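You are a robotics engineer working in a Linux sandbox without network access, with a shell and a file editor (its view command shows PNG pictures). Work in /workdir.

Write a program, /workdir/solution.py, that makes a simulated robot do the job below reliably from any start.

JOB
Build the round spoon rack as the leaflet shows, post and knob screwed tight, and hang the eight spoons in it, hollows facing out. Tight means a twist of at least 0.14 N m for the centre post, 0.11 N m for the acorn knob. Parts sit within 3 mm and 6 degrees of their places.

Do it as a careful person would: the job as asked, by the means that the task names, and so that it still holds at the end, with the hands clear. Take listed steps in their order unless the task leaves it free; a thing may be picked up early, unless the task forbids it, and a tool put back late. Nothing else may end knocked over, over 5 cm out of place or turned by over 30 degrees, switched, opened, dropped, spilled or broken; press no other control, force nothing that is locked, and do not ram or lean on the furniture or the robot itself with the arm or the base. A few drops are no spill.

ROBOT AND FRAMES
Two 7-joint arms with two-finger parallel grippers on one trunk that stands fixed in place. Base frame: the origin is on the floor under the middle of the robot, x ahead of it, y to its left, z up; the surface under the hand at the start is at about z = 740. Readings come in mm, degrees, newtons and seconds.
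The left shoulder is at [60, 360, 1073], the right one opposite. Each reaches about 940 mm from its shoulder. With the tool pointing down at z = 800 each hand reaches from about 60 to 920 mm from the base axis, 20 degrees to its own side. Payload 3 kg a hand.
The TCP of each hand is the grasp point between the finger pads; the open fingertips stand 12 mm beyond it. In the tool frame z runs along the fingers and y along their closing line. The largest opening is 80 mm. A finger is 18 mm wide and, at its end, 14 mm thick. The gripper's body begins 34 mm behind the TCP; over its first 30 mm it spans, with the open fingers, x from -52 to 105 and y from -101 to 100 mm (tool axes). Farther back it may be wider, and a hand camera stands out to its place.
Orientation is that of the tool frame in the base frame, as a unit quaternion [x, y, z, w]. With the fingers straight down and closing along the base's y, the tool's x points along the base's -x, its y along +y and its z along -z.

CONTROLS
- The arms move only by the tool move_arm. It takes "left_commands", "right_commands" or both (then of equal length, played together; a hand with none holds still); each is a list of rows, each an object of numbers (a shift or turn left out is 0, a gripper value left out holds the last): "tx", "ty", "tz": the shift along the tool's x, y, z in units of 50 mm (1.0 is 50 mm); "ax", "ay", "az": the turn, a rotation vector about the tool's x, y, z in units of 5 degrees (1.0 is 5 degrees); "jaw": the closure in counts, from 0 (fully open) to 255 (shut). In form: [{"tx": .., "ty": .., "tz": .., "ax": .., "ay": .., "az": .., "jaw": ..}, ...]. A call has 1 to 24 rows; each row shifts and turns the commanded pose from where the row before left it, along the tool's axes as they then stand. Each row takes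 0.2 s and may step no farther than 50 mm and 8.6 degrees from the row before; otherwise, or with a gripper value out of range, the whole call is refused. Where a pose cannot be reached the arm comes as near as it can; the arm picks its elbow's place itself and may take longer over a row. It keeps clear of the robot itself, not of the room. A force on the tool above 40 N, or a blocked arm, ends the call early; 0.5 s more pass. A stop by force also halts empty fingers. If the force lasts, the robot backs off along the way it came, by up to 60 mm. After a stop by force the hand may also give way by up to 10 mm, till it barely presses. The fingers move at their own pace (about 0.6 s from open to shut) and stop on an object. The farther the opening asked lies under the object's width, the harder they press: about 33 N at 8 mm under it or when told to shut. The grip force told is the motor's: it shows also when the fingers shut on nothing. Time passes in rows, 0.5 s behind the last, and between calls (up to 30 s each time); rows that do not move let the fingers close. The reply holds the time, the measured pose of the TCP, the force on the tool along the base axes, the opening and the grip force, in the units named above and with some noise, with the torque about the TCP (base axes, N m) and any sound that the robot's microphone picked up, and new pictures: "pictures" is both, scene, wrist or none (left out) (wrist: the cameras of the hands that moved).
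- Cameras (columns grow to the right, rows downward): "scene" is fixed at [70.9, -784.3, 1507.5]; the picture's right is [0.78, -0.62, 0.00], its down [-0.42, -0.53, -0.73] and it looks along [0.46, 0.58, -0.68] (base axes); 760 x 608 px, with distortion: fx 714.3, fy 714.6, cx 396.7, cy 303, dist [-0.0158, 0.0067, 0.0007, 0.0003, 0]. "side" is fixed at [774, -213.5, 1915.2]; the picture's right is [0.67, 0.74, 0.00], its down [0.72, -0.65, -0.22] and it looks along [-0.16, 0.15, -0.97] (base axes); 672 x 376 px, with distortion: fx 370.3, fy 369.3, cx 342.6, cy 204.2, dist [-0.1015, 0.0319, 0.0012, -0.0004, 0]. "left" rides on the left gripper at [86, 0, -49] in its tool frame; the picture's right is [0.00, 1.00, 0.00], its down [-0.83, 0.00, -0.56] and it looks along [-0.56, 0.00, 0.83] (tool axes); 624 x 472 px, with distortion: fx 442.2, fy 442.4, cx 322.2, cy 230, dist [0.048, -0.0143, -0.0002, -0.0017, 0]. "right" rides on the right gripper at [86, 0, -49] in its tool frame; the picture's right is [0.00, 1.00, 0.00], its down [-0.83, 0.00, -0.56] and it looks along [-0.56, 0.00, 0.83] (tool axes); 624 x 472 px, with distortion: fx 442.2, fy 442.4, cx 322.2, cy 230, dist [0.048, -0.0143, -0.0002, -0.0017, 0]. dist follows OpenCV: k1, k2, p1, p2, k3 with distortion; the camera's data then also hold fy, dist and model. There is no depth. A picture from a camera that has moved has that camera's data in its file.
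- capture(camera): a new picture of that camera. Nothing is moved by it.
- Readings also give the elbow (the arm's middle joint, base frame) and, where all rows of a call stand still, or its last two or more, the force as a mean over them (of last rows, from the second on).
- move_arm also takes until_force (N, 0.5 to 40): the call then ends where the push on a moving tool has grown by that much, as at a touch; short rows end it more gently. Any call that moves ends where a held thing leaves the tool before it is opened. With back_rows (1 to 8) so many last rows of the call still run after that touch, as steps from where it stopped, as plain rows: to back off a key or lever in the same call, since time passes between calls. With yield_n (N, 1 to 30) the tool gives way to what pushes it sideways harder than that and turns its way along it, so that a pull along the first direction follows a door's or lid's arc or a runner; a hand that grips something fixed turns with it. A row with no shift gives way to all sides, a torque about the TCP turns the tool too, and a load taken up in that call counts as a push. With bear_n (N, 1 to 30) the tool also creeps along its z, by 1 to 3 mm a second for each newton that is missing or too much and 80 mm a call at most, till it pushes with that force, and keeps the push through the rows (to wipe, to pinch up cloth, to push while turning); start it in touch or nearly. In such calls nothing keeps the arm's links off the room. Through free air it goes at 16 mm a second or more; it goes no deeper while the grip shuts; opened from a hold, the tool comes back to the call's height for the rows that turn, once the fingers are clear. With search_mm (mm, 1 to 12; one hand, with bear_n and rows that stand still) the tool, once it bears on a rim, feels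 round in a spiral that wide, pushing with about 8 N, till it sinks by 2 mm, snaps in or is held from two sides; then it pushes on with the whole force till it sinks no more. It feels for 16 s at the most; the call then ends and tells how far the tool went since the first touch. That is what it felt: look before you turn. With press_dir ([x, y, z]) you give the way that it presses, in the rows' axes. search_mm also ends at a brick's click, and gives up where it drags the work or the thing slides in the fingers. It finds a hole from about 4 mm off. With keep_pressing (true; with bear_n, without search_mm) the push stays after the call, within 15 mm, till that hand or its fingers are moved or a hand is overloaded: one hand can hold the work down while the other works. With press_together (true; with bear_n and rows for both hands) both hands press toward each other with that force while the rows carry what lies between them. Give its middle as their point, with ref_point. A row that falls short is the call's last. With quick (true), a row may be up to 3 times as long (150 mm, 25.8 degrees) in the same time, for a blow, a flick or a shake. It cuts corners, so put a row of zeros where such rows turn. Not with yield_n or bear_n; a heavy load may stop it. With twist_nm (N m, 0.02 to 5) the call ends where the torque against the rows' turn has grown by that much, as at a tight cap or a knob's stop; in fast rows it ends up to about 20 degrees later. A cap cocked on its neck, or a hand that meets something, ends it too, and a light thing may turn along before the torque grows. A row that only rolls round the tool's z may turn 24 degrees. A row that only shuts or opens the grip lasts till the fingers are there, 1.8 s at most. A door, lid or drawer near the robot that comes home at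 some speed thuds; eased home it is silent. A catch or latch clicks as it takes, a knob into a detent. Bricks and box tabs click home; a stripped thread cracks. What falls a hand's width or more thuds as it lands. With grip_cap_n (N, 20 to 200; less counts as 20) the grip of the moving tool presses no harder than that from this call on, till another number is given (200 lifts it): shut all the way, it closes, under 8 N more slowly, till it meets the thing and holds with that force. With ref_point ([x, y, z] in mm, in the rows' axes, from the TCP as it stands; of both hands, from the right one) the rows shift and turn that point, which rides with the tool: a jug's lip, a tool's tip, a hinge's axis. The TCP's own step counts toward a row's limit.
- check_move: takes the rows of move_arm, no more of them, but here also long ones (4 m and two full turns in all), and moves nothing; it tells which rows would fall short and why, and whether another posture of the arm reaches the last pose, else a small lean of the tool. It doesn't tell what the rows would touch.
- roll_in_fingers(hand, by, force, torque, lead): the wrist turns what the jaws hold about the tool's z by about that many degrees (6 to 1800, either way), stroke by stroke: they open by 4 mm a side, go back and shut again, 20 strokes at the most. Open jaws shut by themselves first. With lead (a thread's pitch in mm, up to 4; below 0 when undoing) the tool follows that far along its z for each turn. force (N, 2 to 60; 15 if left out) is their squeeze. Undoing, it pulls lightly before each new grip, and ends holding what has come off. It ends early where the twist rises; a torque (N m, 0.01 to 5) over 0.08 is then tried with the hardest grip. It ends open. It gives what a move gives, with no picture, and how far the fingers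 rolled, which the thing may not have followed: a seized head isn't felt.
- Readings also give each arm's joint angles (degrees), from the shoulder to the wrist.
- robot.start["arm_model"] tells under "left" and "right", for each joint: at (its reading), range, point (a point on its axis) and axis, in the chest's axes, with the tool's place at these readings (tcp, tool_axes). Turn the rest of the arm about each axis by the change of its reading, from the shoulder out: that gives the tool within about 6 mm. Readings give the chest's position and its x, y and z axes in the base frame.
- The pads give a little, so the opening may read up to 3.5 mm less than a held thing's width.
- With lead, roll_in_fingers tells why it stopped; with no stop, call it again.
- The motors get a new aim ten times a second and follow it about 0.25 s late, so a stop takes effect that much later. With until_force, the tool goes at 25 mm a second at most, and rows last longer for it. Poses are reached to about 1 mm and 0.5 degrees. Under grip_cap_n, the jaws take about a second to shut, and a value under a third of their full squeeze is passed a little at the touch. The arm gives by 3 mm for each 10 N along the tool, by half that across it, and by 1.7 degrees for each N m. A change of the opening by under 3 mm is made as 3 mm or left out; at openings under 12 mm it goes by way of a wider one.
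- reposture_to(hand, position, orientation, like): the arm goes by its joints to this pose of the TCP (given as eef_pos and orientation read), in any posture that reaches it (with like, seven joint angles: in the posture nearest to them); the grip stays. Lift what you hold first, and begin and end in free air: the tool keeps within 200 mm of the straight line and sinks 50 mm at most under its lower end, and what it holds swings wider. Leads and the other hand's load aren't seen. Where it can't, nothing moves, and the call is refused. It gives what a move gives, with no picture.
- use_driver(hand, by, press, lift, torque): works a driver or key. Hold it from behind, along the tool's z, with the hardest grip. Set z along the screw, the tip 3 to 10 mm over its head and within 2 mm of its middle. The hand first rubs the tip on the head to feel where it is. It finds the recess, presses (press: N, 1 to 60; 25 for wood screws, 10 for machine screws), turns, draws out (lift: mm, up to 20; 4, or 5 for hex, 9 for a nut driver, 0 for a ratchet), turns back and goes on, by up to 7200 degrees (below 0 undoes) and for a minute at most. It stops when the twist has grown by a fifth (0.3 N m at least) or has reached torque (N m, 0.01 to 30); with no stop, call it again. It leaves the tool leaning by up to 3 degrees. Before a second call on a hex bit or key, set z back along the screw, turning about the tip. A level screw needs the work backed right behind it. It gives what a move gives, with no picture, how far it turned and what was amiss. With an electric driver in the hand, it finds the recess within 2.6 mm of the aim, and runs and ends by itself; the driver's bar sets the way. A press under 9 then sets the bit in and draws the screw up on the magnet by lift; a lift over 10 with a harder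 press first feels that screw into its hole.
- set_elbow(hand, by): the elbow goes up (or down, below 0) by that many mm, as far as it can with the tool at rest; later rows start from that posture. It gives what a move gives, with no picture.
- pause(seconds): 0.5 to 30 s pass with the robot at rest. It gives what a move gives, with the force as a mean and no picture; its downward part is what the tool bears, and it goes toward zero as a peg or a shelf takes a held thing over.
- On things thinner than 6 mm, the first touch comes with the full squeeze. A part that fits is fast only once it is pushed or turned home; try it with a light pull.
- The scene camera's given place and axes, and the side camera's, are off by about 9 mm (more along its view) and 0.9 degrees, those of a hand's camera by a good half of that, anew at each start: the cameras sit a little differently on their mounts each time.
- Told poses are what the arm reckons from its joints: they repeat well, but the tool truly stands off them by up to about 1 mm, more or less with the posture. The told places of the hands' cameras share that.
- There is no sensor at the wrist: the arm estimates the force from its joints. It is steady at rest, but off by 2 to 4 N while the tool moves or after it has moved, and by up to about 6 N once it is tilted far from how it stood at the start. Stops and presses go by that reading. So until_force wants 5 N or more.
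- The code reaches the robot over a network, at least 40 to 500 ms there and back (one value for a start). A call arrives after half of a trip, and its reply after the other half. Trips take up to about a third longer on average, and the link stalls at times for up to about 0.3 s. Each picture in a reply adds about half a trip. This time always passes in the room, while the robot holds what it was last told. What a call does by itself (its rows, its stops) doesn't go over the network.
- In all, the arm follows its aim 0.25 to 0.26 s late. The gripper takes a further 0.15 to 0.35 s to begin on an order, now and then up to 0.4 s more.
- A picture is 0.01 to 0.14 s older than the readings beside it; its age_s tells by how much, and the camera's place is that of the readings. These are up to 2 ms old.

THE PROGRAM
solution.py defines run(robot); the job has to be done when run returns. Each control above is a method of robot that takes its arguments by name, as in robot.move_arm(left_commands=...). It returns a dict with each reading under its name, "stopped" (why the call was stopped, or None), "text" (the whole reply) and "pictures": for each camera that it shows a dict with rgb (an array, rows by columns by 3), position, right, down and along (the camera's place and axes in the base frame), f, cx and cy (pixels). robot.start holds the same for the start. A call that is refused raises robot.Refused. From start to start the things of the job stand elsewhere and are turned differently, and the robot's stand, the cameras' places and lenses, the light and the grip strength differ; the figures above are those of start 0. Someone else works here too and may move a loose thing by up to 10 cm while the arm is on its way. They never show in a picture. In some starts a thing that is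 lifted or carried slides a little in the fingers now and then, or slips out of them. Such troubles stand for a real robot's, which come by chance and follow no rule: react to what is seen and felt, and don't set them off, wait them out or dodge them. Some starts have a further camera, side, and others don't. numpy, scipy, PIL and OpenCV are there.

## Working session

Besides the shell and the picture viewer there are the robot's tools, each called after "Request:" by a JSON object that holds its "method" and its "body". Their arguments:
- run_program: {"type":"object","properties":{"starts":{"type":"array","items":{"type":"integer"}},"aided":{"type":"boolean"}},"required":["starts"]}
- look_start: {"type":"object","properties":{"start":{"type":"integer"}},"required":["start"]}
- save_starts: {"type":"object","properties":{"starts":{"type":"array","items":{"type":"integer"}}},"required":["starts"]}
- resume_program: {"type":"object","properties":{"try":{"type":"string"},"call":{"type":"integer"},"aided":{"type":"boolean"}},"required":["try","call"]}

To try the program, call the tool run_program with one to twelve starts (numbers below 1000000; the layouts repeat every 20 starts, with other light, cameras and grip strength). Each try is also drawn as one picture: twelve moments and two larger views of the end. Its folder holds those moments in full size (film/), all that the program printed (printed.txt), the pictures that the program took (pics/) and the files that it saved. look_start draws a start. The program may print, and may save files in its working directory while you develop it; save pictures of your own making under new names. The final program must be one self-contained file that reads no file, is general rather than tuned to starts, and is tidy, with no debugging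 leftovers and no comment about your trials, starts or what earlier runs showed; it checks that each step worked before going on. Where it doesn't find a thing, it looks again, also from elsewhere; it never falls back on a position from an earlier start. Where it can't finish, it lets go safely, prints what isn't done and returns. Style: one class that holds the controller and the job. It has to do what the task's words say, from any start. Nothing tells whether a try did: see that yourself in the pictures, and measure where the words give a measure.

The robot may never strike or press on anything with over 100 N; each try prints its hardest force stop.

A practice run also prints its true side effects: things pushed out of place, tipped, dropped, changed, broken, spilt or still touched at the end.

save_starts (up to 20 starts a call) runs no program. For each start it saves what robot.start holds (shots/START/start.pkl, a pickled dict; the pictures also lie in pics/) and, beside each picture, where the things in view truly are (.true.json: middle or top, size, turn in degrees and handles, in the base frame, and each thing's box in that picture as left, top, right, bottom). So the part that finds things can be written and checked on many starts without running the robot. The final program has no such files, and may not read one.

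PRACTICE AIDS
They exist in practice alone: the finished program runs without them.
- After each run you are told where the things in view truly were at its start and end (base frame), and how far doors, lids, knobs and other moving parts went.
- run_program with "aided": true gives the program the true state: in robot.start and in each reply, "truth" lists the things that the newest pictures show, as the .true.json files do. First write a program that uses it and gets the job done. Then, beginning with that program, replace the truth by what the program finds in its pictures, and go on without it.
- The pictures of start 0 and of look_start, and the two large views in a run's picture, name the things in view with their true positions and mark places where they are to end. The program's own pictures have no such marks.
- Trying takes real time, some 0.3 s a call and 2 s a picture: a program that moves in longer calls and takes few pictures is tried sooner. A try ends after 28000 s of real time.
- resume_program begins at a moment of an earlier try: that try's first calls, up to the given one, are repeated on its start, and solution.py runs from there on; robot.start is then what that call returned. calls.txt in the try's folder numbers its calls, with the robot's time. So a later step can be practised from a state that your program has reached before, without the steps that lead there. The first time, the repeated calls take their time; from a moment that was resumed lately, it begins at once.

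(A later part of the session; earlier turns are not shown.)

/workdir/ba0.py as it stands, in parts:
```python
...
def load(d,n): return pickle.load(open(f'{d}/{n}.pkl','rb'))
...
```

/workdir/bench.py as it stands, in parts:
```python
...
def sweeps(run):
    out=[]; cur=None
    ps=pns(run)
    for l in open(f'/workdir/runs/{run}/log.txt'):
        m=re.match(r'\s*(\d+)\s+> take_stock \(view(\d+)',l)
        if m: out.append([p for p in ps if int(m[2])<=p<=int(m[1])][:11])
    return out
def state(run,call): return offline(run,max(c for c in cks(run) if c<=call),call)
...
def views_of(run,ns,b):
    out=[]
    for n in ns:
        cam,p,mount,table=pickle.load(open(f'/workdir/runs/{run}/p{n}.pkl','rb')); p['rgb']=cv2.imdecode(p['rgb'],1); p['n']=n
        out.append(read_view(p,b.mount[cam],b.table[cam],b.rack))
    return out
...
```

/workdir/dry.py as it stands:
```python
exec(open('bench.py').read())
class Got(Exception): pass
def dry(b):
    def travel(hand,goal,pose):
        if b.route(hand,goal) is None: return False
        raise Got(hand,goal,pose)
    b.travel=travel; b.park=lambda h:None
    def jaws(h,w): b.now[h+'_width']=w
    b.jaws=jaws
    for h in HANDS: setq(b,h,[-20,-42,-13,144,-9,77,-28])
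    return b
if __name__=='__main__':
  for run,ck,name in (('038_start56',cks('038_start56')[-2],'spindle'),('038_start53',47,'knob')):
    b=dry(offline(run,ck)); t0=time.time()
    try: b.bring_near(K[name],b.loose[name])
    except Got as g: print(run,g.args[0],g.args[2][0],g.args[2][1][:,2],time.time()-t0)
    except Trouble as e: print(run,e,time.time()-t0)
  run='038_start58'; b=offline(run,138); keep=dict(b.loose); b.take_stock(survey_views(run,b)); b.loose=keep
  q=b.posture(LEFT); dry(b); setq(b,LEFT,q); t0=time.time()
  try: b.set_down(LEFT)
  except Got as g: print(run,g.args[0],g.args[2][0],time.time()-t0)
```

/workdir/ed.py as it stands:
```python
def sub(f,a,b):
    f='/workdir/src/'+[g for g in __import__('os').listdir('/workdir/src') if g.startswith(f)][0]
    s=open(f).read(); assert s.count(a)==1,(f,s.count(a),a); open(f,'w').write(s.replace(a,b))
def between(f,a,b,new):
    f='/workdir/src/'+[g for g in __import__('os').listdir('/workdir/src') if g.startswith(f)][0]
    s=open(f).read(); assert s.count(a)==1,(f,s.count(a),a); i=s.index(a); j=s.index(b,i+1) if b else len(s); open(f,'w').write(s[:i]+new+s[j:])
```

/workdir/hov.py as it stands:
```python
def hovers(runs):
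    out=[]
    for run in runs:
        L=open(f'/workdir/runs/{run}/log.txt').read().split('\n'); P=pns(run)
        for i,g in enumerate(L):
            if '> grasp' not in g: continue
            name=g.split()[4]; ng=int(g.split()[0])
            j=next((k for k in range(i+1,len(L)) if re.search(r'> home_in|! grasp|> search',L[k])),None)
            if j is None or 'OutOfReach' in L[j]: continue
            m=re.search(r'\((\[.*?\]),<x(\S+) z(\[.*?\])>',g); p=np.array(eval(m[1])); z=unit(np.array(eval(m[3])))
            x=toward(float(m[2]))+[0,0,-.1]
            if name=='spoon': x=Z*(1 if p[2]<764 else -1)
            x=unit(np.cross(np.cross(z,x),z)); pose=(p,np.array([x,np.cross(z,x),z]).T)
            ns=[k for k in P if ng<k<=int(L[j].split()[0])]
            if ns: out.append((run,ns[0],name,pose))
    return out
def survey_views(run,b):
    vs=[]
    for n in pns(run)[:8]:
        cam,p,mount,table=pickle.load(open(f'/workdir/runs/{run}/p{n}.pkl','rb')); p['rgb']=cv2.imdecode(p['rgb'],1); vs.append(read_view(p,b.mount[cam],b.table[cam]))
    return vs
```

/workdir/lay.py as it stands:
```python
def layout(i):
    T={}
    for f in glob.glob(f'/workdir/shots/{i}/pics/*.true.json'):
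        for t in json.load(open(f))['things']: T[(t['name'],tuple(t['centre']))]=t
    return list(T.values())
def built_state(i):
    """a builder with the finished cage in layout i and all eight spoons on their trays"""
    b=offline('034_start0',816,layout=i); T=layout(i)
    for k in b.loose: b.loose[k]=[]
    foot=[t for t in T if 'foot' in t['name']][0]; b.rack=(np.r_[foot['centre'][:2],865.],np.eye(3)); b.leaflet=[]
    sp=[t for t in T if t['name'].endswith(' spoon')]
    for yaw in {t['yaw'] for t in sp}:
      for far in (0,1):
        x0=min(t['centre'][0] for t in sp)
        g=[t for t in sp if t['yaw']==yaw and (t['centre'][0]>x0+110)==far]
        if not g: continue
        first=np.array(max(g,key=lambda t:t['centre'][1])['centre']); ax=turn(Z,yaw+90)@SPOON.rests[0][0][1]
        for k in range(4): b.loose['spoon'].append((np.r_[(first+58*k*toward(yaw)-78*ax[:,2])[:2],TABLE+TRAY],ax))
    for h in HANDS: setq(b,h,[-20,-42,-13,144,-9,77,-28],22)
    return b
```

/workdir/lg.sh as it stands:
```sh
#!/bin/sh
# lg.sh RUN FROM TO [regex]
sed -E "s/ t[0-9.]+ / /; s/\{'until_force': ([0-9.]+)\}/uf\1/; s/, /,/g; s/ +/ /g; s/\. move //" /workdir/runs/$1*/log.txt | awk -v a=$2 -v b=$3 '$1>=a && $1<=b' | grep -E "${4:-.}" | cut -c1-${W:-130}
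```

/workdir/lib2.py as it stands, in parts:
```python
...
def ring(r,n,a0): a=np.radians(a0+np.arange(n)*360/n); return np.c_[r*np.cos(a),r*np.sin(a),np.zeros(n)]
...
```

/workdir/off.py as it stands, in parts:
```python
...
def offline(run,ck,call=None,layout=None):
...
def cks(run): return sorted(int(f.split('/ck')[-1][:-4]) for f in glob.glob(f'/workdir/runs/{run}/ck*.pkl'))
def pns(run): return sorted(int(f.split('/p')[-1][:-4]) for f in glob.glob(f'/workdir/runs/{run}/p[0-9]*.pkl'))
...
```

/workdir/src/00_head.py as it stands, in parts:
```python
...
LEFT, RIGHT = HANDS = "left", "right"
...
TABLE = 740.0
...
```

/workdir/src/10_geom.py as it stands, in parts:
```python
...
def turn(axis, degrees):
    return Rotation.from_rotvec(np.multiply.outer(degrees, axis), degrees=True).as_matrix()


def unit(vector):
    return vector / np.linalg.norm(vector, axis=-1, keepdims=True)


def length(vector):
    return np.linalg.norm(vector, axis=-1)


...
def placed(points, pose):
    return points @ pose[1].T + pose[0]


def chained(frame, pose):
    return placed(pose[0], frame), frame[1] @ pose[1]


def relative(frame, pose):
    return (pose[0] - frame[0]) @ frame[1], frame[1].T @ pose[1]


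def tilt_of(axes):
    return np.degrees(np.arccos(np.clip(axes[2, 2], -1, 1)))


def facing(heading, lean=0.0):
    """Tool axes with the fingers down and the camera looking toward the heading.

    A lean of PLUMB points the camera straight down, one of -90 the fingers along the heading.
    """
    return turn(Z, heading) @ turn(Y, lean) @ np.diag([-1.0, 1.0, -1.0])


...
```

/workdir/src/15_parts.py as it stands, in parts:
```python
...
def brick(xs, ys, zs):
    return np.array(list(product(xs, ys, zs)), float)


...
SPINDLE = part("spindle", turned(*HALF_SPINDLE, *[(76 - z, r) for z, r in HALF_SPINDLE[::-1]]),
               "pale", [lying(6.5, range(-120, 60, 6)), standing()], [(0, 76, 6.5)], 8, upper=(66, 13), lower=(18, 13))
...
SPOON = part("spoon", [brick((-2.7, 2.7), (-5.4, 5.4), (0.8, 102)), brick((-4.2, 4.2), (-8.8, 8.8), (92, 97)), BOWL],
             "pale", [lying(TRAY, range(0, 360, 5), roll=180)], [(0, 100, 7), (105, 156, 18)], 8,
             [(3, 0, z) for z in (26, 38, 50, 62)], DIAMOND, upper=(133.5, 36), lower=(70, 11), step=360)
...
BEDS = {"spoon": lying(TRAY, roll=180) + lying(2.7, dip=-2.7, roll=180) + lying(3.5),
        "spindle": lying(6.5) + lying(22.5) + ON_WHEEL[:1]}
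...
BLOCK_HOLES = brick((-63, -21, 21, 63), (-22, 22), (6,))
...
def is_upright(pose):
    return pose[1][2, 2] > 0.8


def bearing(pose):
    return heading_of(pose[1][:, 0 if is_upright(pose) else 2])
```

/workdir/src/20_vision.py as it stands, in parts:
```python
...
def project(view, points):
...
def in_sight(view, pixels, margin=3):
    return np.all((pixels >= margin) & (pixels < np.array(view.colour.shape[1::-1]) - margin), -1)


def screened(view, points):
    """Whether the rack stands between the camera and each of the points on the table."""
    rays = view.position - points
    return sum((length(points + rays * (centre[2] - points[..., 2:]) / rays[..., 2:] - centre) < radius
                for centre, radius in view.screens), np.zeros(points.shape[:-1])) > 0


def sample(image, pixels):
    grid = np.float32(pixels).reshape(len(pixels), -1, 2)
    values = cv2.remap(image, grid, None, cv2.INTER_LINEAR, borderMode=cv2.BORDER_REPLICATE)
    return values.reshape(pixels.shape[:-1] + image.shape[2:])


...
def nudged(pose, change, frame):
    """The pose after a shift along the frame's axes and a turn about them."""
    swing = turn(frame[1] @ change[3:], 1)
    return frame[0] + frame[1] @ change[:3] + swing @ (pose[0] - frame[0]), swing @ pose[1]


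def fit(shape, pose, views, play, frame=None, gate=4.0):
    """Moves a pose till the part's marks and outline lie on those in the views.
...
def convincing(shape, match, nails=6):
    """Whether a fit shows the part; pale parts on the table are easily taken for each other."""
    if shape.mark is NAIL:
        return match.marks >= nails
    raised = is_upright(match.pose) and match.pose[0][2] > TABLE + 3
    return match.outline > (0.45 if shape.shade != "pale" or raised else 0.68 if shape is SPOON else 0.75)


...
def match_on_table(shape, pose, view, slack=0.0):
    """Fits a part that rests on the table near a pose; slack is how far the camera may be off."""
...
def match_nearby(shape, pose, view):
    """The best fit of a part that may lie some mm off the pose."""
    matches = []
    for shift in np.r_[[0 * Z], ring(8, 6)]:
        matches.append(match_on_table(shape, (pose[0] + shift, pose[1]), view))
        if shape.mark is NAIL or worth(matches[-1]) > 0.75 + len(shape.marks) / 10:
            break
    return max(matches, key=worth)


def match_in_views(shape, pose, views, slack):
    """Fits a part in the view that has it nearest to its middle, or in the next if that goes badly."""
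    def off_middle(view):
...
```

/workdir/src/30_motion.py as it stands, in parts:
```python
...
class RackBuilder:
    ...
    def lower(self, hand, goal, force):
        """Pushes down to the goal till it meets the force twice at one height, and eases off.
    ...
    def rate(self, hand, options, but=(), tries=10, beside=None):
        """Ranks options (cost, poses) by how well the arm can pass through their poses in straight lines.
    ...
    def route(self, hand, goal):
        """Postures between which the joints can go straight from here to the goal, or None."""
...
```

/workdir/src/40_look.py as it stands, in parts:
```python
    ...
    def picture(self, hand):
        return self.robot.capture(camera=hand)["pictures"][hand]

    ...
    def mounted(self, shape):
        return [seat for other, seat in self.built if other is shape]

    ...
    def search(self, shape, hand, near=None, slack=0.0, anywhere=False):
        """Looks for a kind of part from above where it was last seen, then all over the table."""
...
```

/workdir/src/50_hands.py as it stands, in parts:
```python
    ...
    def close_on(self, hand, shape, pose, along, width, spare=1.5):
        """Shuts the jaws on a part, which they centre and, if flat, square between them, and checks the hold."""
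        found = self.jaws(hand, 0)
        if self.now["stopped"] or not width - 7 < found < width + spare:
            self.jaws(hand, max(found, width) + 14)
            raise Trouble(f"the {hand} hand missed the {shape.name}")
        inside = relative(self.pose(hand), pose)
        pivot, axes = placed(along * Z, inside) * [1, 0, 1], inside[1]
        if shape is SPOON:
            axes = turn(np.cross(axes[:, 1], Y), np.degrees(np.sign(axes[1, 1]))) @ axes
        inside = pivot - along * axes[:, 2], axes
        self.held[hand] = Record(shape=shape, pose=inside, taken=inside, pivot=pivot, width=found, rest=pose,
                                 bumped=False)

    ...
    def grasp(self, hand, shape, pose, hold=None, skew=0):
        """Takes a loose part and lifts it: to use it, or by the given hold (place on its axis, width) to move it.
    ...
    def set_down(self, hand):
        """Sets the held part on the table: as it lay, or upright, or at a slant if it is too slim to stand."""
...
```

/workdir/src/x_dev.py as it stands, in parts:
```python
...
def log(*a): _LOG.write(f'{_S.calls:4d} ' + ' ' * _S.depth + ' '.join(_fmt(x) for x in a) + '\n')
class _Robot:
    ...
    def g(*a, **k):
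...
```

View /workdir/v/a.png

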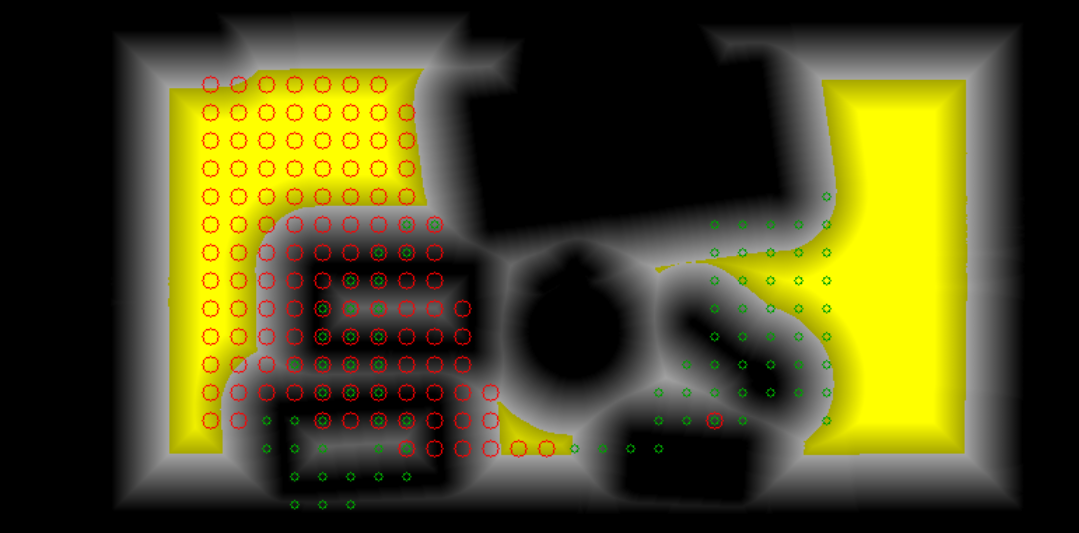

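```bash
cd /workdir && for s in 133 134 140; do echo == $s; W=150 ./lg.sh 051_start$s 0 9999 'DROP|left the tool|! mount|! hang|> carry_rack|> grasp|> put_down|< spot' | grep -v 'spindle (\[[0-9.,-]*,746.0\],<x0.0' | uniq -f1 | awk 'NR>5' | head -45; done
```

```text
== 133
 60 > grasp left knob ([414.6,-371.3,756.0],<x76.4 z[-13.3,-55.2,-8.0]>) (3,28) 0
 61 > grasp right knob ([414.6,-371.3,756.0],<x76.4 z[-13.3,-55.2,-8.0]>) (3,28) 0
 71 > put_down right [480.0,60.0,740.0] ((1.50,756.00,<x60.0 z[-28.4,-49.1,-8.0]>),(1.00,756.00,<x90.0 z[-0.0,-56.7,-8.0]>),(0.50,756.00,<x120.0 z[28.
 78 > grasp left knob ([374.8,157.9,756.0],<x150.0 z[49.1,-28.4,-8.0]>)
 105 > put_down right [438.0,-100.0,740.0] ((1.50,740.00,<x45.0 z[0.0,-0.0,57.3]>),(1.00,740.00,<x90.0 z[0.0,-0.0,57.3]>),(0.50,740.00,<x135.0 z[0.0,0
 112 > grasp left post ([464.1,93.8,754.0],<x-166.3 z[-55.7,-13.5,0.0]>)
 137 > put_down right [438.0,-100.0,740.0] ((1.50,740.00,<x45.0 z[-0.0,0.0,57.3]>),(1.00,740.00,<x90.0 z[-0.0,-0.0,57.3]>),(0.50,740.00,<x135.0 z[-0.0
 148 > grasp right wheel ([641.5,-221.5,740.0],<x36.9 z[0.0,0.0,57.3]>)
 169 > grasp right post ([716.0,-356.0,740.0],<x180.0 z[0.0,-0.0,57.3]>)
 326 DROP spindle right lift (441.40,-201.00,883.90)
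 326 ! mount_spindle Trouble the spindle slipped out of the right hand
 359 ! mount_spindle Trouble the spindle is not where it was
 414 DROP spindle right travel (588.20,-3.30,1060.50)
 414 ! mount_spindle Trouble the spindle slipped out of the right hand
== 134
 96 > grasp left post ([648.8,370.0,754.0],<x30.0 z[49.6,28.7,0.0]>)
 119 > put_down right [488.0,-100.0,740.0] ((1.50,740.00,<x45.0 z[-0.0,0.0,57.3]>),(1.00,740.00,<x90.0 z[-0.0,0.0,57.3]>),(0.50,740.00,<x135.0 z[-0.0,
 126 > grasp left spoon ([609.9,65.5,757.5],<x150.4 z[57.3,-0.8,0.0]>) (70,11) 0
 139 > put_down left [480.0,60.0,740.0] ((1.50,751.00,<x31.1 z[-28.7,-49.6,0.0]>),(1.00,751.00,<x61.1 z[0.0,-57.3,0.0]>),(0.50,751.00,<x91.1 z[28.6,-4
 152 > grasp right wheel ([657.9,-296.9,740.0],<x10.8 z[0.0,0.0,57.3]>)
 173 > grasp right post ([644.0,-452.0,740.0],<x180.0 z[-0.0,-0.0,57.3]>)
 309 DROP spindle right travel (581.10,-183.80,1041.90)
 309 ! mount_spindle Trouble the spindle slipped out of the right hand
 336 > grasp left spindle ([590.7,-193.3,746.5],<x-3.0 z[57.2,-3.0,0.0]>)
 380 DROP spindle right travel (560.10,-92.90,1049.30)
 380 ! mount_spindle Trouble the spindle slipped out of the right hand
 409 > grasp left spindle ([590.6,-193.3,746.5],<x-3.2 z[57.2,-3.2,0.0]>)
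 518 DROP spindle right travel (528.90,-144.50,979.30)
 518 ! mount_spindle Trouble the spindle slipped out of the right hand
 545 > grasp left spindle ([590.5,-193.2,746.5],<x-3.2 z[57.2,-3.2,0.0]>)
 548 > grasp left spindle ([523.2,-65.6,746.5],<x-94.9 z[-4.9,-57.1,0.0]>)
 581 ! mount_spindle Trouble the spindle is not where it was
 581 > grasp left spindle ([590.6,-193.3,746.5],<x-3.1 z[57.2,-3.1,0.0]>)
 584 > grasp left spindle ([523.3,-65.6,746.5],<x-95.0 z[-5.0,-57.1,0.0]>)
 617 ! mount_spindle Trouble the spindle is not where it was
 617 > grasp left spindle ([590.6,-193.4,746.5],<x-3.1 z[57.2,-3.1,0.0]>)
 620 > grasp left spindle ([523.5,-65.8,746.5],<x-95.0 z[-5.0,-57.1,0.0]>)
 653 ! mount_spindle Trouble the spindle is not where it was
 655 > grasp left spindle ([590.6,-193.3,746.5],<x-3.0 z[57.2,-3.0,0.0]>)
 658 > grasp left spindle ([523.3,-65.7,746.5],<x-95.0 z[-5.0,-57.1,0.0]>)
 659 > grasp left spindle ([523.3,-65.7,746.5],<x-95.0 z[-5.0,-57.1,0.0]>) (18,13) 0
 660 > grasp right spindle ([523.3,-65.7,746.5],<x-95.0 z[-5.0,-57.1,0.0]>) (18,13) 0
 661 > grasp left spindle ([523.3,-65.7,746.5],<x-95.0 z[-5.0,-57.1,0.0]>) (38,13) 0
 662 > grasp right spindle ([523.3,-65.7,746.5],<x-95.0 z[-5.0,-57.1,0.0]>) (38,13) 0
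 663 > grasp left spindle ([523.3,-65.7,746.5],<x-95.0 z[-5.0,-57.1,0.0]>) (58,13) 0
 664 > grasp right spindle ([523.3,-65.7,746.5],<x-95.0 z[-5.0,-57.1,0.0]>) (58,13) 0
 665 > grasp left spindle ([523.3,-65.7,746.5],<x-95.0 z[-5.0,-57.1,0.0]>) (38.00,76.00) 90
 666 > grasp right spindle ([523.3,-65.7,746.5],<x-95.0 z[-5.0,-57.1,0.0]>) (38.00,76.00) 90
 667 > grasp left spindle ([523.3,-65.7,746.5],<x-95.0 z[-5.0,-57.1,0.0]>) (18,13) 22
 668 > grasp right spindle ([523.3,-65.7,746.5],<x-95.0 z[-5.0,-57.1,0.0]>) (18,13) 22
 669 > grasp left spindle ([523.3,-65.7,746.5],<x-95.0 z[-5.0,-57.1,0.0]>) (38,13) 22
 670 > grasp right spindle ([523.3,-65.7,746.5],<x-95.0 z[-5.0,-57.1,0.0]>) (38,13) 22
 671 > grasp left spindle ([523.3,-65.7,746.5],<x-95.0 z[-5.0,-57.1,0.0]>) (58,13) 22
 672 > grasp right spindle ([523.3,-65.7,746.5],<x-95.0 z[-5.0,-57.1,0.0]>) (58,13) 22
 673 > grasp left spindle ([523.3,-65.7,746.5],<x-95.0 z[-5.0,-57.1,0.0]>) (18,13) -22
 674 > grasp right spindle ([523.3,-65.7,746.5],<x-95.0 z[-5.0,-57.1,0.0]>) (18,13) -22
 675 > grasp left spindle ([523.3,-65.7,746.5],<x-95.0 z[-5.0,-57.1,0.0]>) (38,13) -22
 676 > grasp right spindle ([523.3,-65.7,746.5],<x-95.0 z[-5.0,-57.1,0.0]>) (38,13) -22
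 677 > grasp left spindle ([523.3,-65.7,746.5],<x-95.0 z[-5.0,-57.1,0.0]>) (58,13) -22
 678 > grasp right spindle ([523.3,-65.7,746.5],<x-95.0 z[-5.0,-57.1,0.0]>) (58,13) -22
== 140
 118 ! mount_wheel Trouble the wheel is not where it was
 122 > grasp right wheel ([679.4,-408.7,740.0],<x40.1 z[0.0,0.0,57.3]>)
 143 > grasp right post ([488.0,-56.0,740.0],<x-180.0 z[-0.0,0.0,57.3]>)
 253 DROP spindle right lift (542.00,-216.90,884.40)
 253 ! mount_spindle Trouble the spindle slipped out of the right hand
 421 DROP spindle right travel (546.70,-212.50,945.40)
 421 ! mount_spindle Trouble the spindle slipped out of the right hand
 494 > grasp left spindle ([546.6,-235.8,756.0],<x-162.3 z[52.5,15.5,-17.0]>) (38,13) 0
 509 > put_down left [480.0,60.0,740.0] ((1.50,751.00,<x67.0 z[-27.0,-46.8,-18.9]>),(1.00,751.00,<x97.0 z[0.0,-54.1,-18.9]>),(0.50,751.00,<x127.0 z[27
 524 ! mount_spindle Trouble the spindle met the table sooner than it should
 548 > grasp left spindle ([814.6,458.5,746.5],<x-58.9 z[29.6,-49.1,0.0]>)
 565 DROP spindle left travel (702.70,206.50,836.80)
 565 ! mount_spindle Trouble the spindle slipped out of the left hand
 622 ! mount_spindle Trouble the spindle is not where it was
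 718 ! mount_spindle Trouble no spindle is to be seen
 778 ! mount_spindle Trouble the spindle is not where it was
```

```bash
cd /workdir && W=170 ./lg.sh 051_start133 326 9999 'DROP|! mount|> grasp|> search|< attempt' | cut -c1-120 | head -50; W=170 ./lg.sh 051_start140 565 9999 'DROP|! mount|> grasp|> search' | cut -c1-120 | head -20; python3 - <<'E'
import pickle,glob
for run in ('051_start140','051_start134'):
    fs=sorted(glob.glob(f'/workdir/runs/{run}/truth*.pkl'),key=lambda f:int(f.split('truth')[1][:-4]))
    seen={}
    for f in fs[-14:]:
        for t in pickle.load(open(f,'rb')):
            if 'spindle' in t['name'] or 'foot' in t['name']: seen[t['name'],tuple(round(c/5)*5 for c in t['centre'])]=1
    print(run,list(seen))
E
```

```text
 326 DROP spindle right lift (441.40,-201.00,883.90)
 326 ! mount_spindle Trouble the spindle slipped out of the right hand
 327 < attempt = False
 353 > grasp right spindle ([435.6,-200.5,746.0],<x0.0 z[0.0,0.0,57.3]>)
 357 > search spindle right [435.6,-200.5,784.0]
 359 ! mount_spindle Trouble the spindle is not where it was
 359 < attempt = False
 359 > grasp right spindle ([436.4,-200.7,746.0],<x0.0 z[0.0,0.0,57.3]>)
 363 > search spindle right [436.4,-200.7,784.0]
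 365 ! mount_spindle Trouble the spindle is not where it was
 365 < attempt = False
 365 > grasp right spindle ([436.6,-201.0,746.0],<x0.0 z[0.0,0.0,57.3]>)
 369 > search spindle right [436.6,-201.0,784.0]
 371 ! mount_spindle Trouble the spindle is not where it was
 371 < attempt = False
 371 > grasp right spindle ([436.4,-200.9,746.0],<x0.0 z[0.0,0.0,57.3]>)
 375 > search spindle right [436.4,-200.9,784.0]
 377 ! mount_spindle Trouble the spindle is not where it was
 377 < attempt = False
 377 > grasp right spindle ([436.7,-200.7,746.0],<x0.0 z[0.0,0.0,57.3]>)
 381 > search spindle right [436.7,-200.7,784.0]
 383 ! mount_spindle Trouble the spindle is not where it was
 383 < attempt = False
 383 > grasp right spindle ([436.7,-201.2,746.0],<x0.0 z[0.0,0.0,57.3]>)
 387 > search spindle right [436.7,-201.2,784.0]
 389 ! mount_spindle Trouble the spindle is not where it was
 389 < attempt = False
 389 > grasp right spindle ([436.3,-201.1,746.0],<x0.0 z[0.0,0.0,57.3]>)
 393 > search spindle right [436.3,-201.1,784.0]
 395 ! mount_spindle Trouble the spindle is not where it was
 395 < attempt = False
 395 > grasp right spindle ([436.6,-200.5,746.0],<x0.0 z[0.0,0.0,57.3]>)
 399 > search spindle right [436.6,-200.5,784.0]
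 401 ! mount_spindle Trouble the spindle is not where it was
 401 < attempt = False
 401 > grasp right spindle ([436.5,-201.2,746.0],<x0.0 z[0.0,0.0,57.3]>)
 401 > grasp right spindle ([434.1,-242.8,746.0],<x0.0 z[0.0,0.0,57.3]>)
 414 DROP spindle right travel (588.20,-3.30,1060.50)
 414 ! mount_spindle Trouble the spindle slipped out of the right hand
 415 < attempt = False
 415 < attempt = True
 417 < attempt = True
 565 DROP spindle left travel (702.70,206.50,836.80)
 565 ! mount_spindle Trouble the spindle slipped out of the left hand
 590 > grasp right spindle ([525.9,-300.4,746.0],<x0.0 z[0.0,0.0,57.3]>)
 594 > search spindle right [525.9,-300.4,784.0]
 622 ! mount_spindle Trouble the spindle is not where it was
 622 > grasp right spindle ([525.8,-300.4,746.0],<x0.0 z[0.0,0.0,57.3]>)
 626 > search spindle right [525.8,-300.4,784.0]
 654 ! mount_spindle Trouble the spindle is not where it was
 654 > grasp right spindle ([525.6,-300.8,746.0],<x0.0 z[0.0,0.0,57.3]>)
 658 > search spindle right [525.6,-300.8,784.0]
 686 ! mount_spindle Trouble the spindle is not where it was
 686 > grasp right spindle ([525.6,-300.4,746.0],<x0.0 z[0.0,0.0,57.3]>)
 690 > search spindle right [525.6,-300.4,784.0]
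 718 ! mount_spindle Trouble no spindle is to be seen
 720 > search spindle right anywhere=True
 746 > grasp right spindle ([525.8,-300.2,746.0],<x0.0 z[0.0,0.0,57.3]>)
 750 > search spindle right [525.8,-300.2,784.0]
 778 ! mount_spindle Trouble the spindle is not where it was
 778 > grasp right spindle ([525.5,-300.1,746.0],<x0.0 z[0.0,0.0,57.3]>)
 782 > search spindle right [525.5,-300.1,784.0]
051_start140 [('spoon rack foot', (690, -95, 820)), ('boxwood spindle', (665, -55, 905)), ('boxwood spindle', (730, 205, 755)), ('boxwood spindle', (640, -85, 905)), ('boxwood spindle', (650, -125, 905)), ('boxwood spindle', (720, -140, 905)), ('boxwood spindle', (740, -110, 905)), ('boxwood spindle', (735, -70, 905)), ('boxwood spindle', (700, -50, 905))]
051_start134 [('spoon rack foot', (715, -285, 820)), ('boxwood spindle', (680, 450, 745)), ('boxwood spindle', (680, -250, 905)), ('boxwood spindle', (720, -240, 905)), ('boxwood spindle', (750, -260, 905)), ('boxwood spindle', (630, -195, 745)), ('boxwood spindle', (685, 90, 5)), ('boxwood spindle', (745, -330, 905)), ('boxwood spindle', (760, -295, 905)), ('spoon rack foot', (625, -95, 820)), ('boxwood spindle', (595, -55, 905)), ('boxwood spindle', (630, -45, 905)), ('boxwood spindle', (665, -65, 905)), ('boxwood spindle', (655, -135, 905)), ('boxwood spindle', (675, -100, 905)), ('boxwood spindle', (705, 380, 745)), ('boxwood spindle', (675, 440, 745)), ('boxwood spindle', (685, 455, 745)), ('boxwood spindle', (680, 455, 745))]
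```

```bash
cd /workdir && cat > t2.py <<'E'
exec(open('bench.py').read())
ims=[]
for run,n in (('051_start133',356),('051_start133',359),('051_start133',380),('051_start140',593),('051_start134',552),('051_start134',588)):
    n=min(pns(run),key=lambda m:abs(m-n)); print(n)
    v=seen(run,n); ims.append(cv2.resize(v.picture['rgb'],None,fx=.75,fy=.75))
cv2.imwrite('v/a.png',np.vstack([np.hstack(ims[:3]),np.hstack(ims[3:])])[...,::-1])
E
python3 t2.py
```

```text
356
359
380
593
553
589
```

View /workdir/v/a.png

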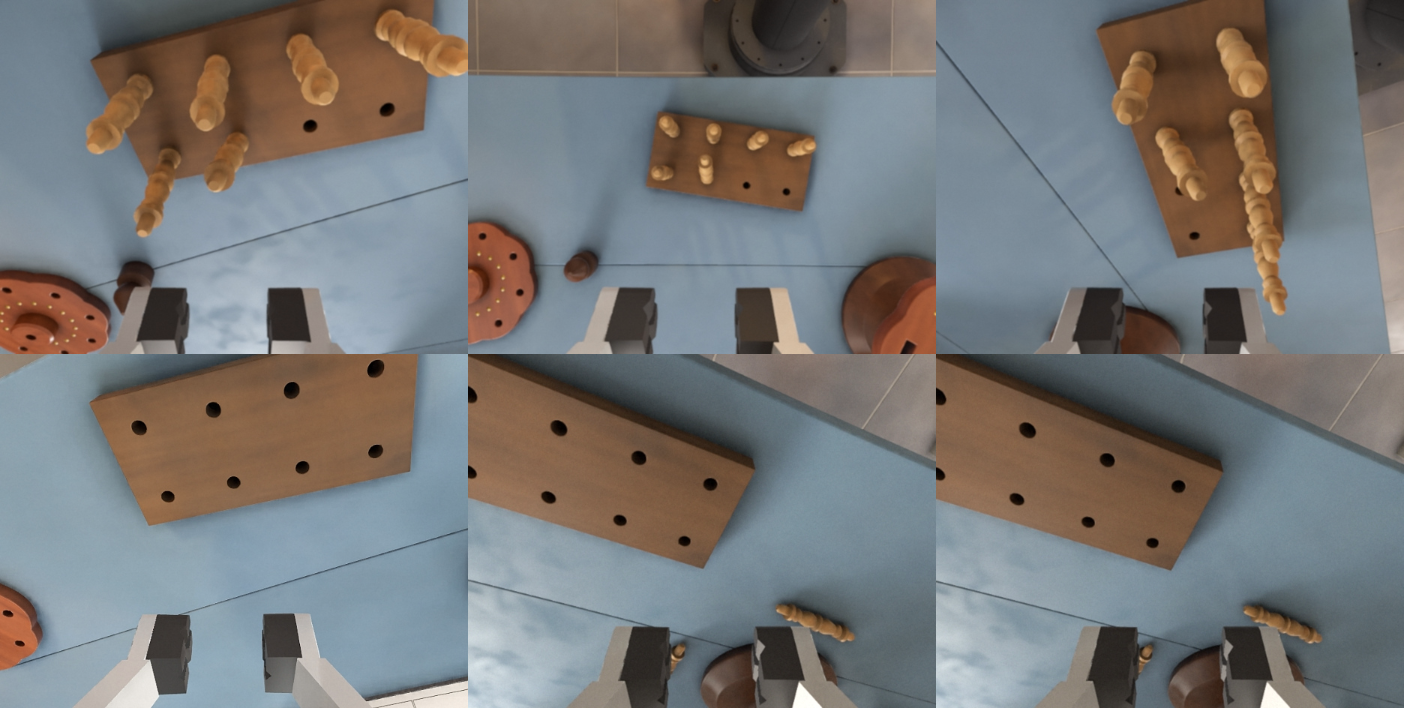

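```bash
cd /workdir && W=150 ./lg.sh 051_start134 548 556;  cat > t2.py <<'E'
exec(open('bench.py').read())
run='051_start134'; print([n for n in pns(run) if 520<n<582])
ims=[]
P=np.array([523.2,-103.6,746.5])
for n in [n for n in pns(run) if 520<n<553]:
    v=seen(run,n); px=project(v,P)
    if in_sight(v,px):
        im=v.picture['rgb'].copy(); cv2.circle(im,tuple(np.int32(px)),30,(255,0,0)); ims.append(cv2.resize(im,None,fx=.75,fy=.75)); print(n)
ims=(ims+[0*ims[0]]*6)[:6]
cv2.imwrite('v/a.png',np.vstack([np.hstack(ims[:3]),np.hstack(ims[3:])])[...,::-1])
E
python3 t2.py
```

```text
 548 l [330.1,560.5,1149.6] F[2.0,0.8,-1.8] Tz0.02 w24.2 q[-21,-42,-12,144,-8,77,-28] 
 548 ! grasp OutOfReach the left hand finds no way to [ 608. -194. 754.]
 548 > grasp left spindle ([523.2,-65.6,746.5],<x-94.9 z[-4.9,-57.1,0.0]>)
 549 l [330.1,560.6,1149.6] F[1.8,0.7,-1.7] Tz0.02 w24.2 q[-21,-42,-12,144,-8,77,-28] 
 549 ! grasp OutOfReach the left hand finds no way to [522. -83. 754.]
 549 > grasp right spindle ([428.2,-232.8,746.0],<x0.0 z[0.0,0.0,57.3]>)
 550 r [330.4,-559.7,1149.6] F[-1.0,0.8,3.1] Tz0.03 w23.9 q[-20,-42,-13,144,-8,77,-28] 
 551 . repo r [451.3,-412.0,1018.0] F[-2.8,0.2,0.8] Tz0.12 w23.9 q[-5,-23,-2,151,-4,51,-16] 
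 552 . repo r [427.9,-232.8,876.9] F[-3.4,-0.9,0.4] Tz0.09 w23.9 q[8,-4,12,158,1,26,-4] 
 554 r [428.0,-233.2,937.2] F[-1.7,-0.1,-0.9] Tz0.01 w23.9 q[9,-14,11,157,4,37,-6] 
 554 > search spindle right [428.2,-232.8,784.0]
 555 . repo r [471.5,-232.9,1011.3] F[-3.1,-1.0,2.0] Tz-0.04 w23.9 q[5,4,8,120,7,89,12] 
[523, 525, 527, 529, 531, 535, 537, 539, 541, 543, 545, 553, 556, 559, 561, 563, 565, 567, 571, 573, 575, 577, 579, 581]
529
531
535
543
545
```

View /workdir/v/a.png

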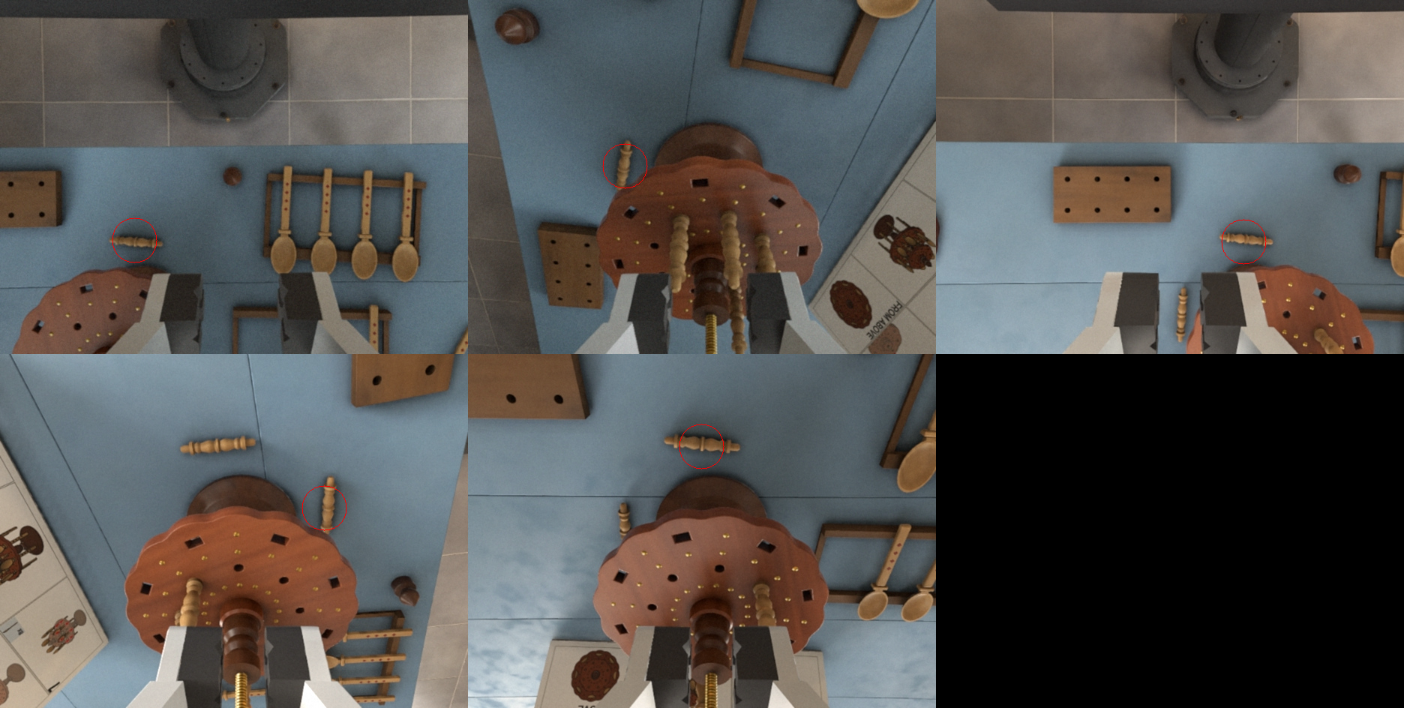

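```bash
cd /workdir && cat > t2.py <<'E'
exec(open('bench.py').read())
import sys
rows=[]
runs=sorted(os.path.basename(d) for d in glob.glob('runs/051_*')+glob.glob('runs/047_*'))[int(sys.argv[1])::2]
for run in runs:
    for ns in sweeps(run)[2:8]:
        b=offline(run,min([c for c in cks(run) if c>=ns[-1]] or [cks(run)[-1]]))
        if not b.loose['block'] or len(b.mounted(SPINDLE))==8: continue
        vs=views_of(run,ns,b); T=[]
        for n in ns:
            f=f'runs/{run}/truth{n}.pkl'
            if os.path.exists(f): T+=[t['centre'] for t in pickle.load(open(f,'rb')) if 'spindle' in t['name']]
        if not T: continue
        for hole in placed(BLOCK_HOLES,b.loose['block'][0]):
            real=length(np.array(T)-hole-38*Z).min()
            pose=(hole,np.eye(3)); axis=placed(np.linspace(0*Z,76*Z,5),pose)
            out=[]
            for v in sorted(vs,key=lambda view:np.abs(2*project(view,axis)/view.colour.shape[1::-1]-1).max()+2*screened(view,axis).mean())[:2]:
                m=match_on_table(SPINDLE,pose,v)
                px=project(v,placed(np.linspace(25*Z,74*Z,12),m.pose))
                blk=project(v,placed(brick(np.linspace(-75,75,11),(-35,0,35),(16,)),b.loose['block'][0]))
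                out.append((m.outline,sample(v.shades['pale'],px).mean(),sample(v.colour[...,0],px).mean(),np.median(sample(v.colour[...,0],blk)),length(m.pose[0]-hole)))
            rows.append((run,ns[0],real,out))
pickle.dump(rows,open(f'v/r{sys.argv[1]}.pkl','wb'))
E
(python3 t2.py 0 & python3 t2.py 1; wait); python3 - <<'E'
import pickle,numpy as np
np.set_printoptions(precision=2,suppress=True,linewidth=200)
R=pickle.load(open('/workdir/v/r0.pkl','rb'))+pickle.load(open('/workdir/v/r1.pkl','rb'))
for name,sel in (('real',[r for r in R if r[2]<12]),('none',[r for r in R if r[2]>=12])):
    A=np.array([max(r[3]) for r in sel]); A=np.c_[A,A[:,2]/A[:,3]]
    print(name,len(A)); print(np.percentile(A,[0,1,5,50,95,99,100],axis=0))
    if name=='none':
        for r,a in zip(sel,A):
            if a[0]>0.45: print(r[0],r[1],round(r[2]),a)
E
```

```text
real 416
[[0.64 0.45 1.06 0.78 0.02 1.1 ]
 [0.68 0.66 1.15 0.79 0.04 1.15]
 [0.76 0.87 1.23 0.86 0.14 1.28]
 [0.93 1.   1.5  0.9  0.62 1.65]
 [0.96 1.   1.79 1.06 2.75 2.03]
 [0.97 1.   1.95 1.1  4.77 2.14]
 [0.97 1.   2.36 1.22 5.22 2.32]]
none 352
[[0.11 0.03 0.73 0.85 0.82 0.75]
 [0.12 0.05 0.8  0.89 1.51 0.78]
 [0.15 0.13 0.85 0.94 2.37 0.83]
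 [0.26 0.56 1.04 1.03 4.03 1.01]
 [0.37 0.99 1.17 1.15 8.54 1.1 ]
 [0.46 1.   1.23 1.17 9.25 1.13]
 [0.52 1.   1.29 1.3  9.48 1.19]]
051_start140 426 45 [0.46 0.34 0.93 0.96 3.06 0.96]
051_start140 600 245 [0.5  0.42 0.96 0.96 2.82 0.99]
051_start140 632 245 [0.52 0.45 0.98 0.96 3.13 1.02]
051_start132 644 211 [0.46 1.   1.18 1.11 7.6  1.06]
051_start134 595 160 [0.49 0.67 1.06 1.2  5.47 0.89]
051_start134 631 160 [0.46 0.67 1.08 1.13 5.11 0.95]
```

```bash
cd /workdir && grep -h -E '^ *[0-9]+ +spindle 0\.' runs/0[45]*/log.txt | awk '{print $3}' | sort -n | head -8 | xargs; cat > t.py <<'E'
import re,glob,numpy as np,collections
D=collections.defaultdict(list)
for f in sorted(glob.glob('runs/0[45]*/log.txt')):
    for l in open(f):
        if '> attempt' in l: step=l.split()[-1]
        if '< see_load' in l and step in('mount_spindle','hang_spoon'): D[step].append(float(re.search(r'outline=([\d.]+)',l)[1]))
for k,v in D.items(): print(k,len(v),sorted(v)[:12])
E
python3 t.py; cat > t2.py <<'E'
exec(open('bench.py').read())
run='051_start133'; b=state(run,360)
print(placed(BLOCK_HOLES,b.loose['block'][0]))
for n in (356,362,368,374,380,386,392,398):
    v=seen(run,n); pose=(np.array([436.4,-200.7,746.]),np.eye(3)); t0=time.time()
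    base=(pose[0]+20*Z,np.eye(3))
    ms=[fit(SPINDLE,nudged(pose,np.r_[2*Z,t],base),[v],[4,4,1.5,5,5,0],base,gate=5) for t in ring(12,8)]
    m=max(ms,key=worth); print(n,round(match_nearby(SPINDLE,pose,v).outline,2),round(m.outline,2),m.pose[0],placed(38*Z,m.pose),placed(66*Z,m.pose),round(tilt_of(m.pose[1])))
E
python3 t2.py
```

```text
0.29 0.32 0.58 0.68 0.68 0.69 0.71 0.71
mount_spindle 248 [0.77, 0.8, 0.82, 0.84, 0.84, 0.84, 0.85, 0.85, 0.85, 0.85, 0.86, 0.86]
hang_spoon 411 [0.56, 0.59, 0.67, 0.7, 0.7, 0.71, 0.71, 0.72, 0.72, 0.73, 0.74, 0.75]
[[ 434.23 -242.4   746.  ]
 [ 390.78 -235.48  746.  ]
 [ 440.84 -200.92  746.  ]
 [ 397.38 -194.    746.  ]
 [ 447.44 -159.45  746.  ]
 [ 403.99 -152.53  746.  ]
 [ 454.04 -117.97  746.  ]
 [ 410.59 -111.05  746.  ]]
356 0.24 0.94 [ 443.32 -201.84  748.51] [ 432.89 -202.32  785.05] [ 425.21 -202.67  811.97] 16
362 0.3 0.91 [ 443.   -200.57  749.52] [ 432.46 -201.55  786.02] [ 424.7  -202.27  812.91] 16
368 0.27 0.89 [ 443.13 -200.29  749.15] [ 432.7  -201.17  785.68] [ 425.01 -201.81  812.6 ] 16
374 0.24 0.95 [ 443.25 -201.81  748.41] [ 432.8  -202.3   784.94] [ 425.1  -202.67  811.86] 16
380 0.36 0.91 [ 442.5  -199.87  749.13] [ 432.41 -200.92  785.75] [ 424.98 -201.7   812.74] 15
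386 0.33 0.94 [ 442.74 -199.67  748.84] [ 432.54 -200.58  785.44] [ 425.03 -201.25  812.4 ] 16
392 0.35 0.93 [ 441.4  -199.73  749.05] [ 431.66 -200.75  785.76] [ 424.48 -201.5   812.81] 15
398 0.27 0.96 [ 442.18 -202.64  748.84] [ 431.94 -202.91  785.44] [ 424.39 -203.12  812.4 ] 16
```

```bash
cd /workdir && cat > t.py <<'E'
exec(open('ed.py').read())
sub('50','''which they centre and, if flat, square between them, and checks the hold.''','''which they centre and square between them, and checks that they hold it.''')
sub('50','''        if shape is SPOON:
            axes = turn(np.cross(axes[:, 1], Y), np.degrees(np.sign(axes[1, 1]))) @ axes
''','''        across = unit(axes[:, 1] * axes[1, 1] if shape is SPOON else Y - axes[:, 2] * axes[1, 2])
        axes = turn(np.cross(across, Y), np.degrees(1)) @ axes
''')
sub('20','''    raised = is_upright(match.pose) and match.pose[0][2] > TABLE + 3
    return match.outline > (0.45 if shape.shade != "pale" or raised else 0.68 if shape is SPOON else 0.75)''',
'''    raised = is_upright(match.pose) and match.pose[0][2] > TABLE + 3
    return match.outline > (0.45 if shape.shade != "pale" else 0.55 if raised else 0.68 if shape is SPOON else 0.75)''')
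sub('20','''    """The best fit of a part that may lie some mm off the pose."""''','''    """The best fit of a part that may lie some mm off the pose, or of a spindle that may lean in its hole."""''')
sub('20','''            break
    return max(matches, key=worth)


def match_in_views''','''            break
    if shape is SPINDLE and is_upright(pose) and max(map(worth, matches)) < 0.65:
        base = pose[0] + 20 * Z, np.eye(3)
        leaning = [fit(shape, nudged(pose, np.r_[2 * Z, tilt], base), [view], [4, 4, 1.5, 5, 5, 0], base, gate=5)
                   for tilt in ring(12, 8)]
        matches += [match for match in leaning if match.outline > 0.75]
    return max(matches, key=worth)


def match_in_views''')
E
python3 t.py; cat > t2.py <<'E'
exec(open('dry.py').read().split("if __name__")[0])
import sys
best={}
for d in sorted(glob.glob('runs/048_*')+glob.glob('runs/051_*')+glob.glob('runs/038_*')):
    run=os.path.basename(d); t=open(d+'/log.txt').read()
    if 'attempt hang_spoon' in t: best.setdefault(int(run.split('start')[1])%20,run)
for lay,run in sorted(best.items())[int(sys.argv[1])::2]:
    L=open(f'runs/{run}/log.txt').read().split('\n'); out=[]
    for shape,key in ((SPINDLE,'attempt mount_spindle'),(SPOON,'attempt hang_spoon')):
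        ck=[int(l.split()[0]) for l in L if key in l][4]
        b=dry(offline(run,ck))
        pose=(np.array([500,-400,746.5]),turn(Z,-60)@BEDS[shape.name][0][1]); tool=(placed(shape.lower[0]*Z,pose)+8*Z,facing(-60))
        ins=relative(tool,pose); b.held[RIGHT]=Record(shape=shape,pose=ins,taken=ins,width=11,rest=pose,bumped=False); b.now['right_width']=11
        try: b.set_down(RIGHT)
        except Got as g:
            p=chained(g.args[2],ins); p=(p[0]-70*Z,p[1]); b.held[RIGHT]=None; b.loose[shape.name].append(p)
            try: b.grasp(LEFT,shape,p)
            except Got: out.append(('ok',p[0].round()[:2].tolist()))
            except Trouble as e: out.append(('NO LEFT',p[0].round()[:2].tolist()))
        except Trouble as e: out.append(str(e))
    print(lay,run,b.rack[0].round(),out,flush=True)
E
(python3 t2.py 0 & python3 t2.py 1; wait) | sort -n
```

```text
Traceback (most recent call last):
  File "/workdir/t2.py", line 14, in <module>
    try: b.set_down(RIGHT)
         ~~~~~~~~~~^^^^^^^
  File "<string>", line 605, in set_down
  File "<string>", line 666, in table_edge
TypeError: '>' not supported between instances of 'NoneType' and 'int'
Traceback (most recent call last):
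  File "/workdir/t2.py", line 14, in <module>
    try: b.set_down(RIGHT)
         ~~~~~~~~~~^^^^^^^
  File "<string>", line 605, in set_down
  File "<string>", line 666, in table_edge
TypeError: '>' not supported between instances of 'NoneType' and 'int'
```

```bash
cd /workdir && sed -i 's/        b=dry(offline(run,ck))/        b=dry(offline(run,ck))\n        if b.room is None: b.room=stock(run)[0].room/' t2.py && (python3 t2.py 0 & python3 t2.py 1; wait) | sort -n
```

```text
1 038_start61 [469. -18. 865.] [('ok', [527.0, -229.0]), ('ok', [458.0, -272.0])]
2 038_start62 [479. -93. 865.] [('ok', [339.0, 121.0]), ('NO LEFT', [432.0, -293.0])]
3 048_start123 [ 655. -109.  865.] [('ok', [474.0, 64.0]), ('ok', [386.0, 28.0])]
4 048_start124 [609. -13. 865.] [('ok', [551.0, -241.0]), ('NO LEFT', [468.0, -209.0])]
5 048_start125 [585. -60. 865.] [('NO LEFT', [551.0, -325.0]), ('NO LEFT', [504.0, -269.0])]
6 038_start66 [ 552. -174.  865.] [('ok', [414.0, 16.0]), ('ok', [338.0, -8.0])]
7 038_start67 [560.  37. 865.] [('ok', [551.0, -181.0]), ('ok', [516.0, -209.0])]
8 048_start128 [624. -42. 865.] [('ok', [529.0, -239.0]), ('NO LEFT', [492.0, -245.0])]
9 038_start69 [ 563. -202.  865.] [('ok', [503.0, 261.0]), ('ok', [300.0, -77.0])]
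10 048_start130 [628. -19. 865.] [('ok', [371.0, 57.0]), ('ok', [348.0, -89.0])]
11 051_start131 [682. -19. 865.] [('ok', [419.0, 45.0]), ('ok', [396.0, -53.0])]
14 038_start54 [621. -89. 865.] [('NO LEFT', [599.0, -313.0]), ('NO LEFT', [516.0, -293.0])]
15 038_start55 [ 583. -194.  865.] [('ok', [347.0, -73.0]), ('ok', [338.0, -44.0])]
17 038_start57 [498. -86. 865.] [('ok', [433.0, -287.0]), ('NO LEFT', [432.0, -293.0])]
18 048_start138 [627.  63. 865.] [('ok', [359.0, 93.0]), ('ok', [338.0, 40.0])]
19 038_start59 [665. -67. 865.] [('ok', [431.0, 45.0]), ('NO LEFT', [516.0, -257.0])]
```

```bash
cd /workdir && python3 - <<'E'
s=open('t2.py').read()
s=s.replace("""except Trouble as e: out.append(('NO LEFT',p[0].round()[:2].tolist()))""","""except Trouble as e:
                pt=placed(shape.lower[0]*Z,p); r=b.rate(LEFT,[(0,[(pt+z*Z,facing(bearing(p))) for z in (85,10)])],but=(RIGHT,))
                out.append(('NO LEFT',p[0].round()[:2].tolist(),[(round(c),b.route(LEFT,q) is not None) for c,_,q in r]))""")
open('t2.py','w').write(s)
E
(python3 t2.py 0 & python3 t2.py 1; wait) | sort -n | grep NO
```

```text
2 038_start62 [479. -93. 865.] [('ok', [339.0, 121.0]), ('NO LEFT', [432.0, -293.0], [])]
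4 048_start124 [609. -13. 865.] [('ok', [551.0, -241.0]), ('NO LEFT', [468.0, -209.0], [])]
5 048_start125 [585. -60. 865.] [('NO LEFT', [551.0, -325.0], []), ('NO LEFT', [504.0, -269.0], [])]
8 048_start128 [624. -42. 865.] [('ok', [529.0, -239.0]), ('NO LEFT', [492.0, -245.0], [])]
14 038_start54 [621. -89. 865.] [('NO LEFT', [599.0, -313.0], []), ('NO LEFT', [516.0, -293.0], [])]
17 038_start57 [498. -86. 865.] [('ok', [433.0, -287.0]), ('NO LEFT', [432.0, -293.0], [])]
19 038_start59 [665. -67. 865.] [('ok', [431.0, 45.0]), ('NO LEFT', [516.0, -257.0], [])]
```

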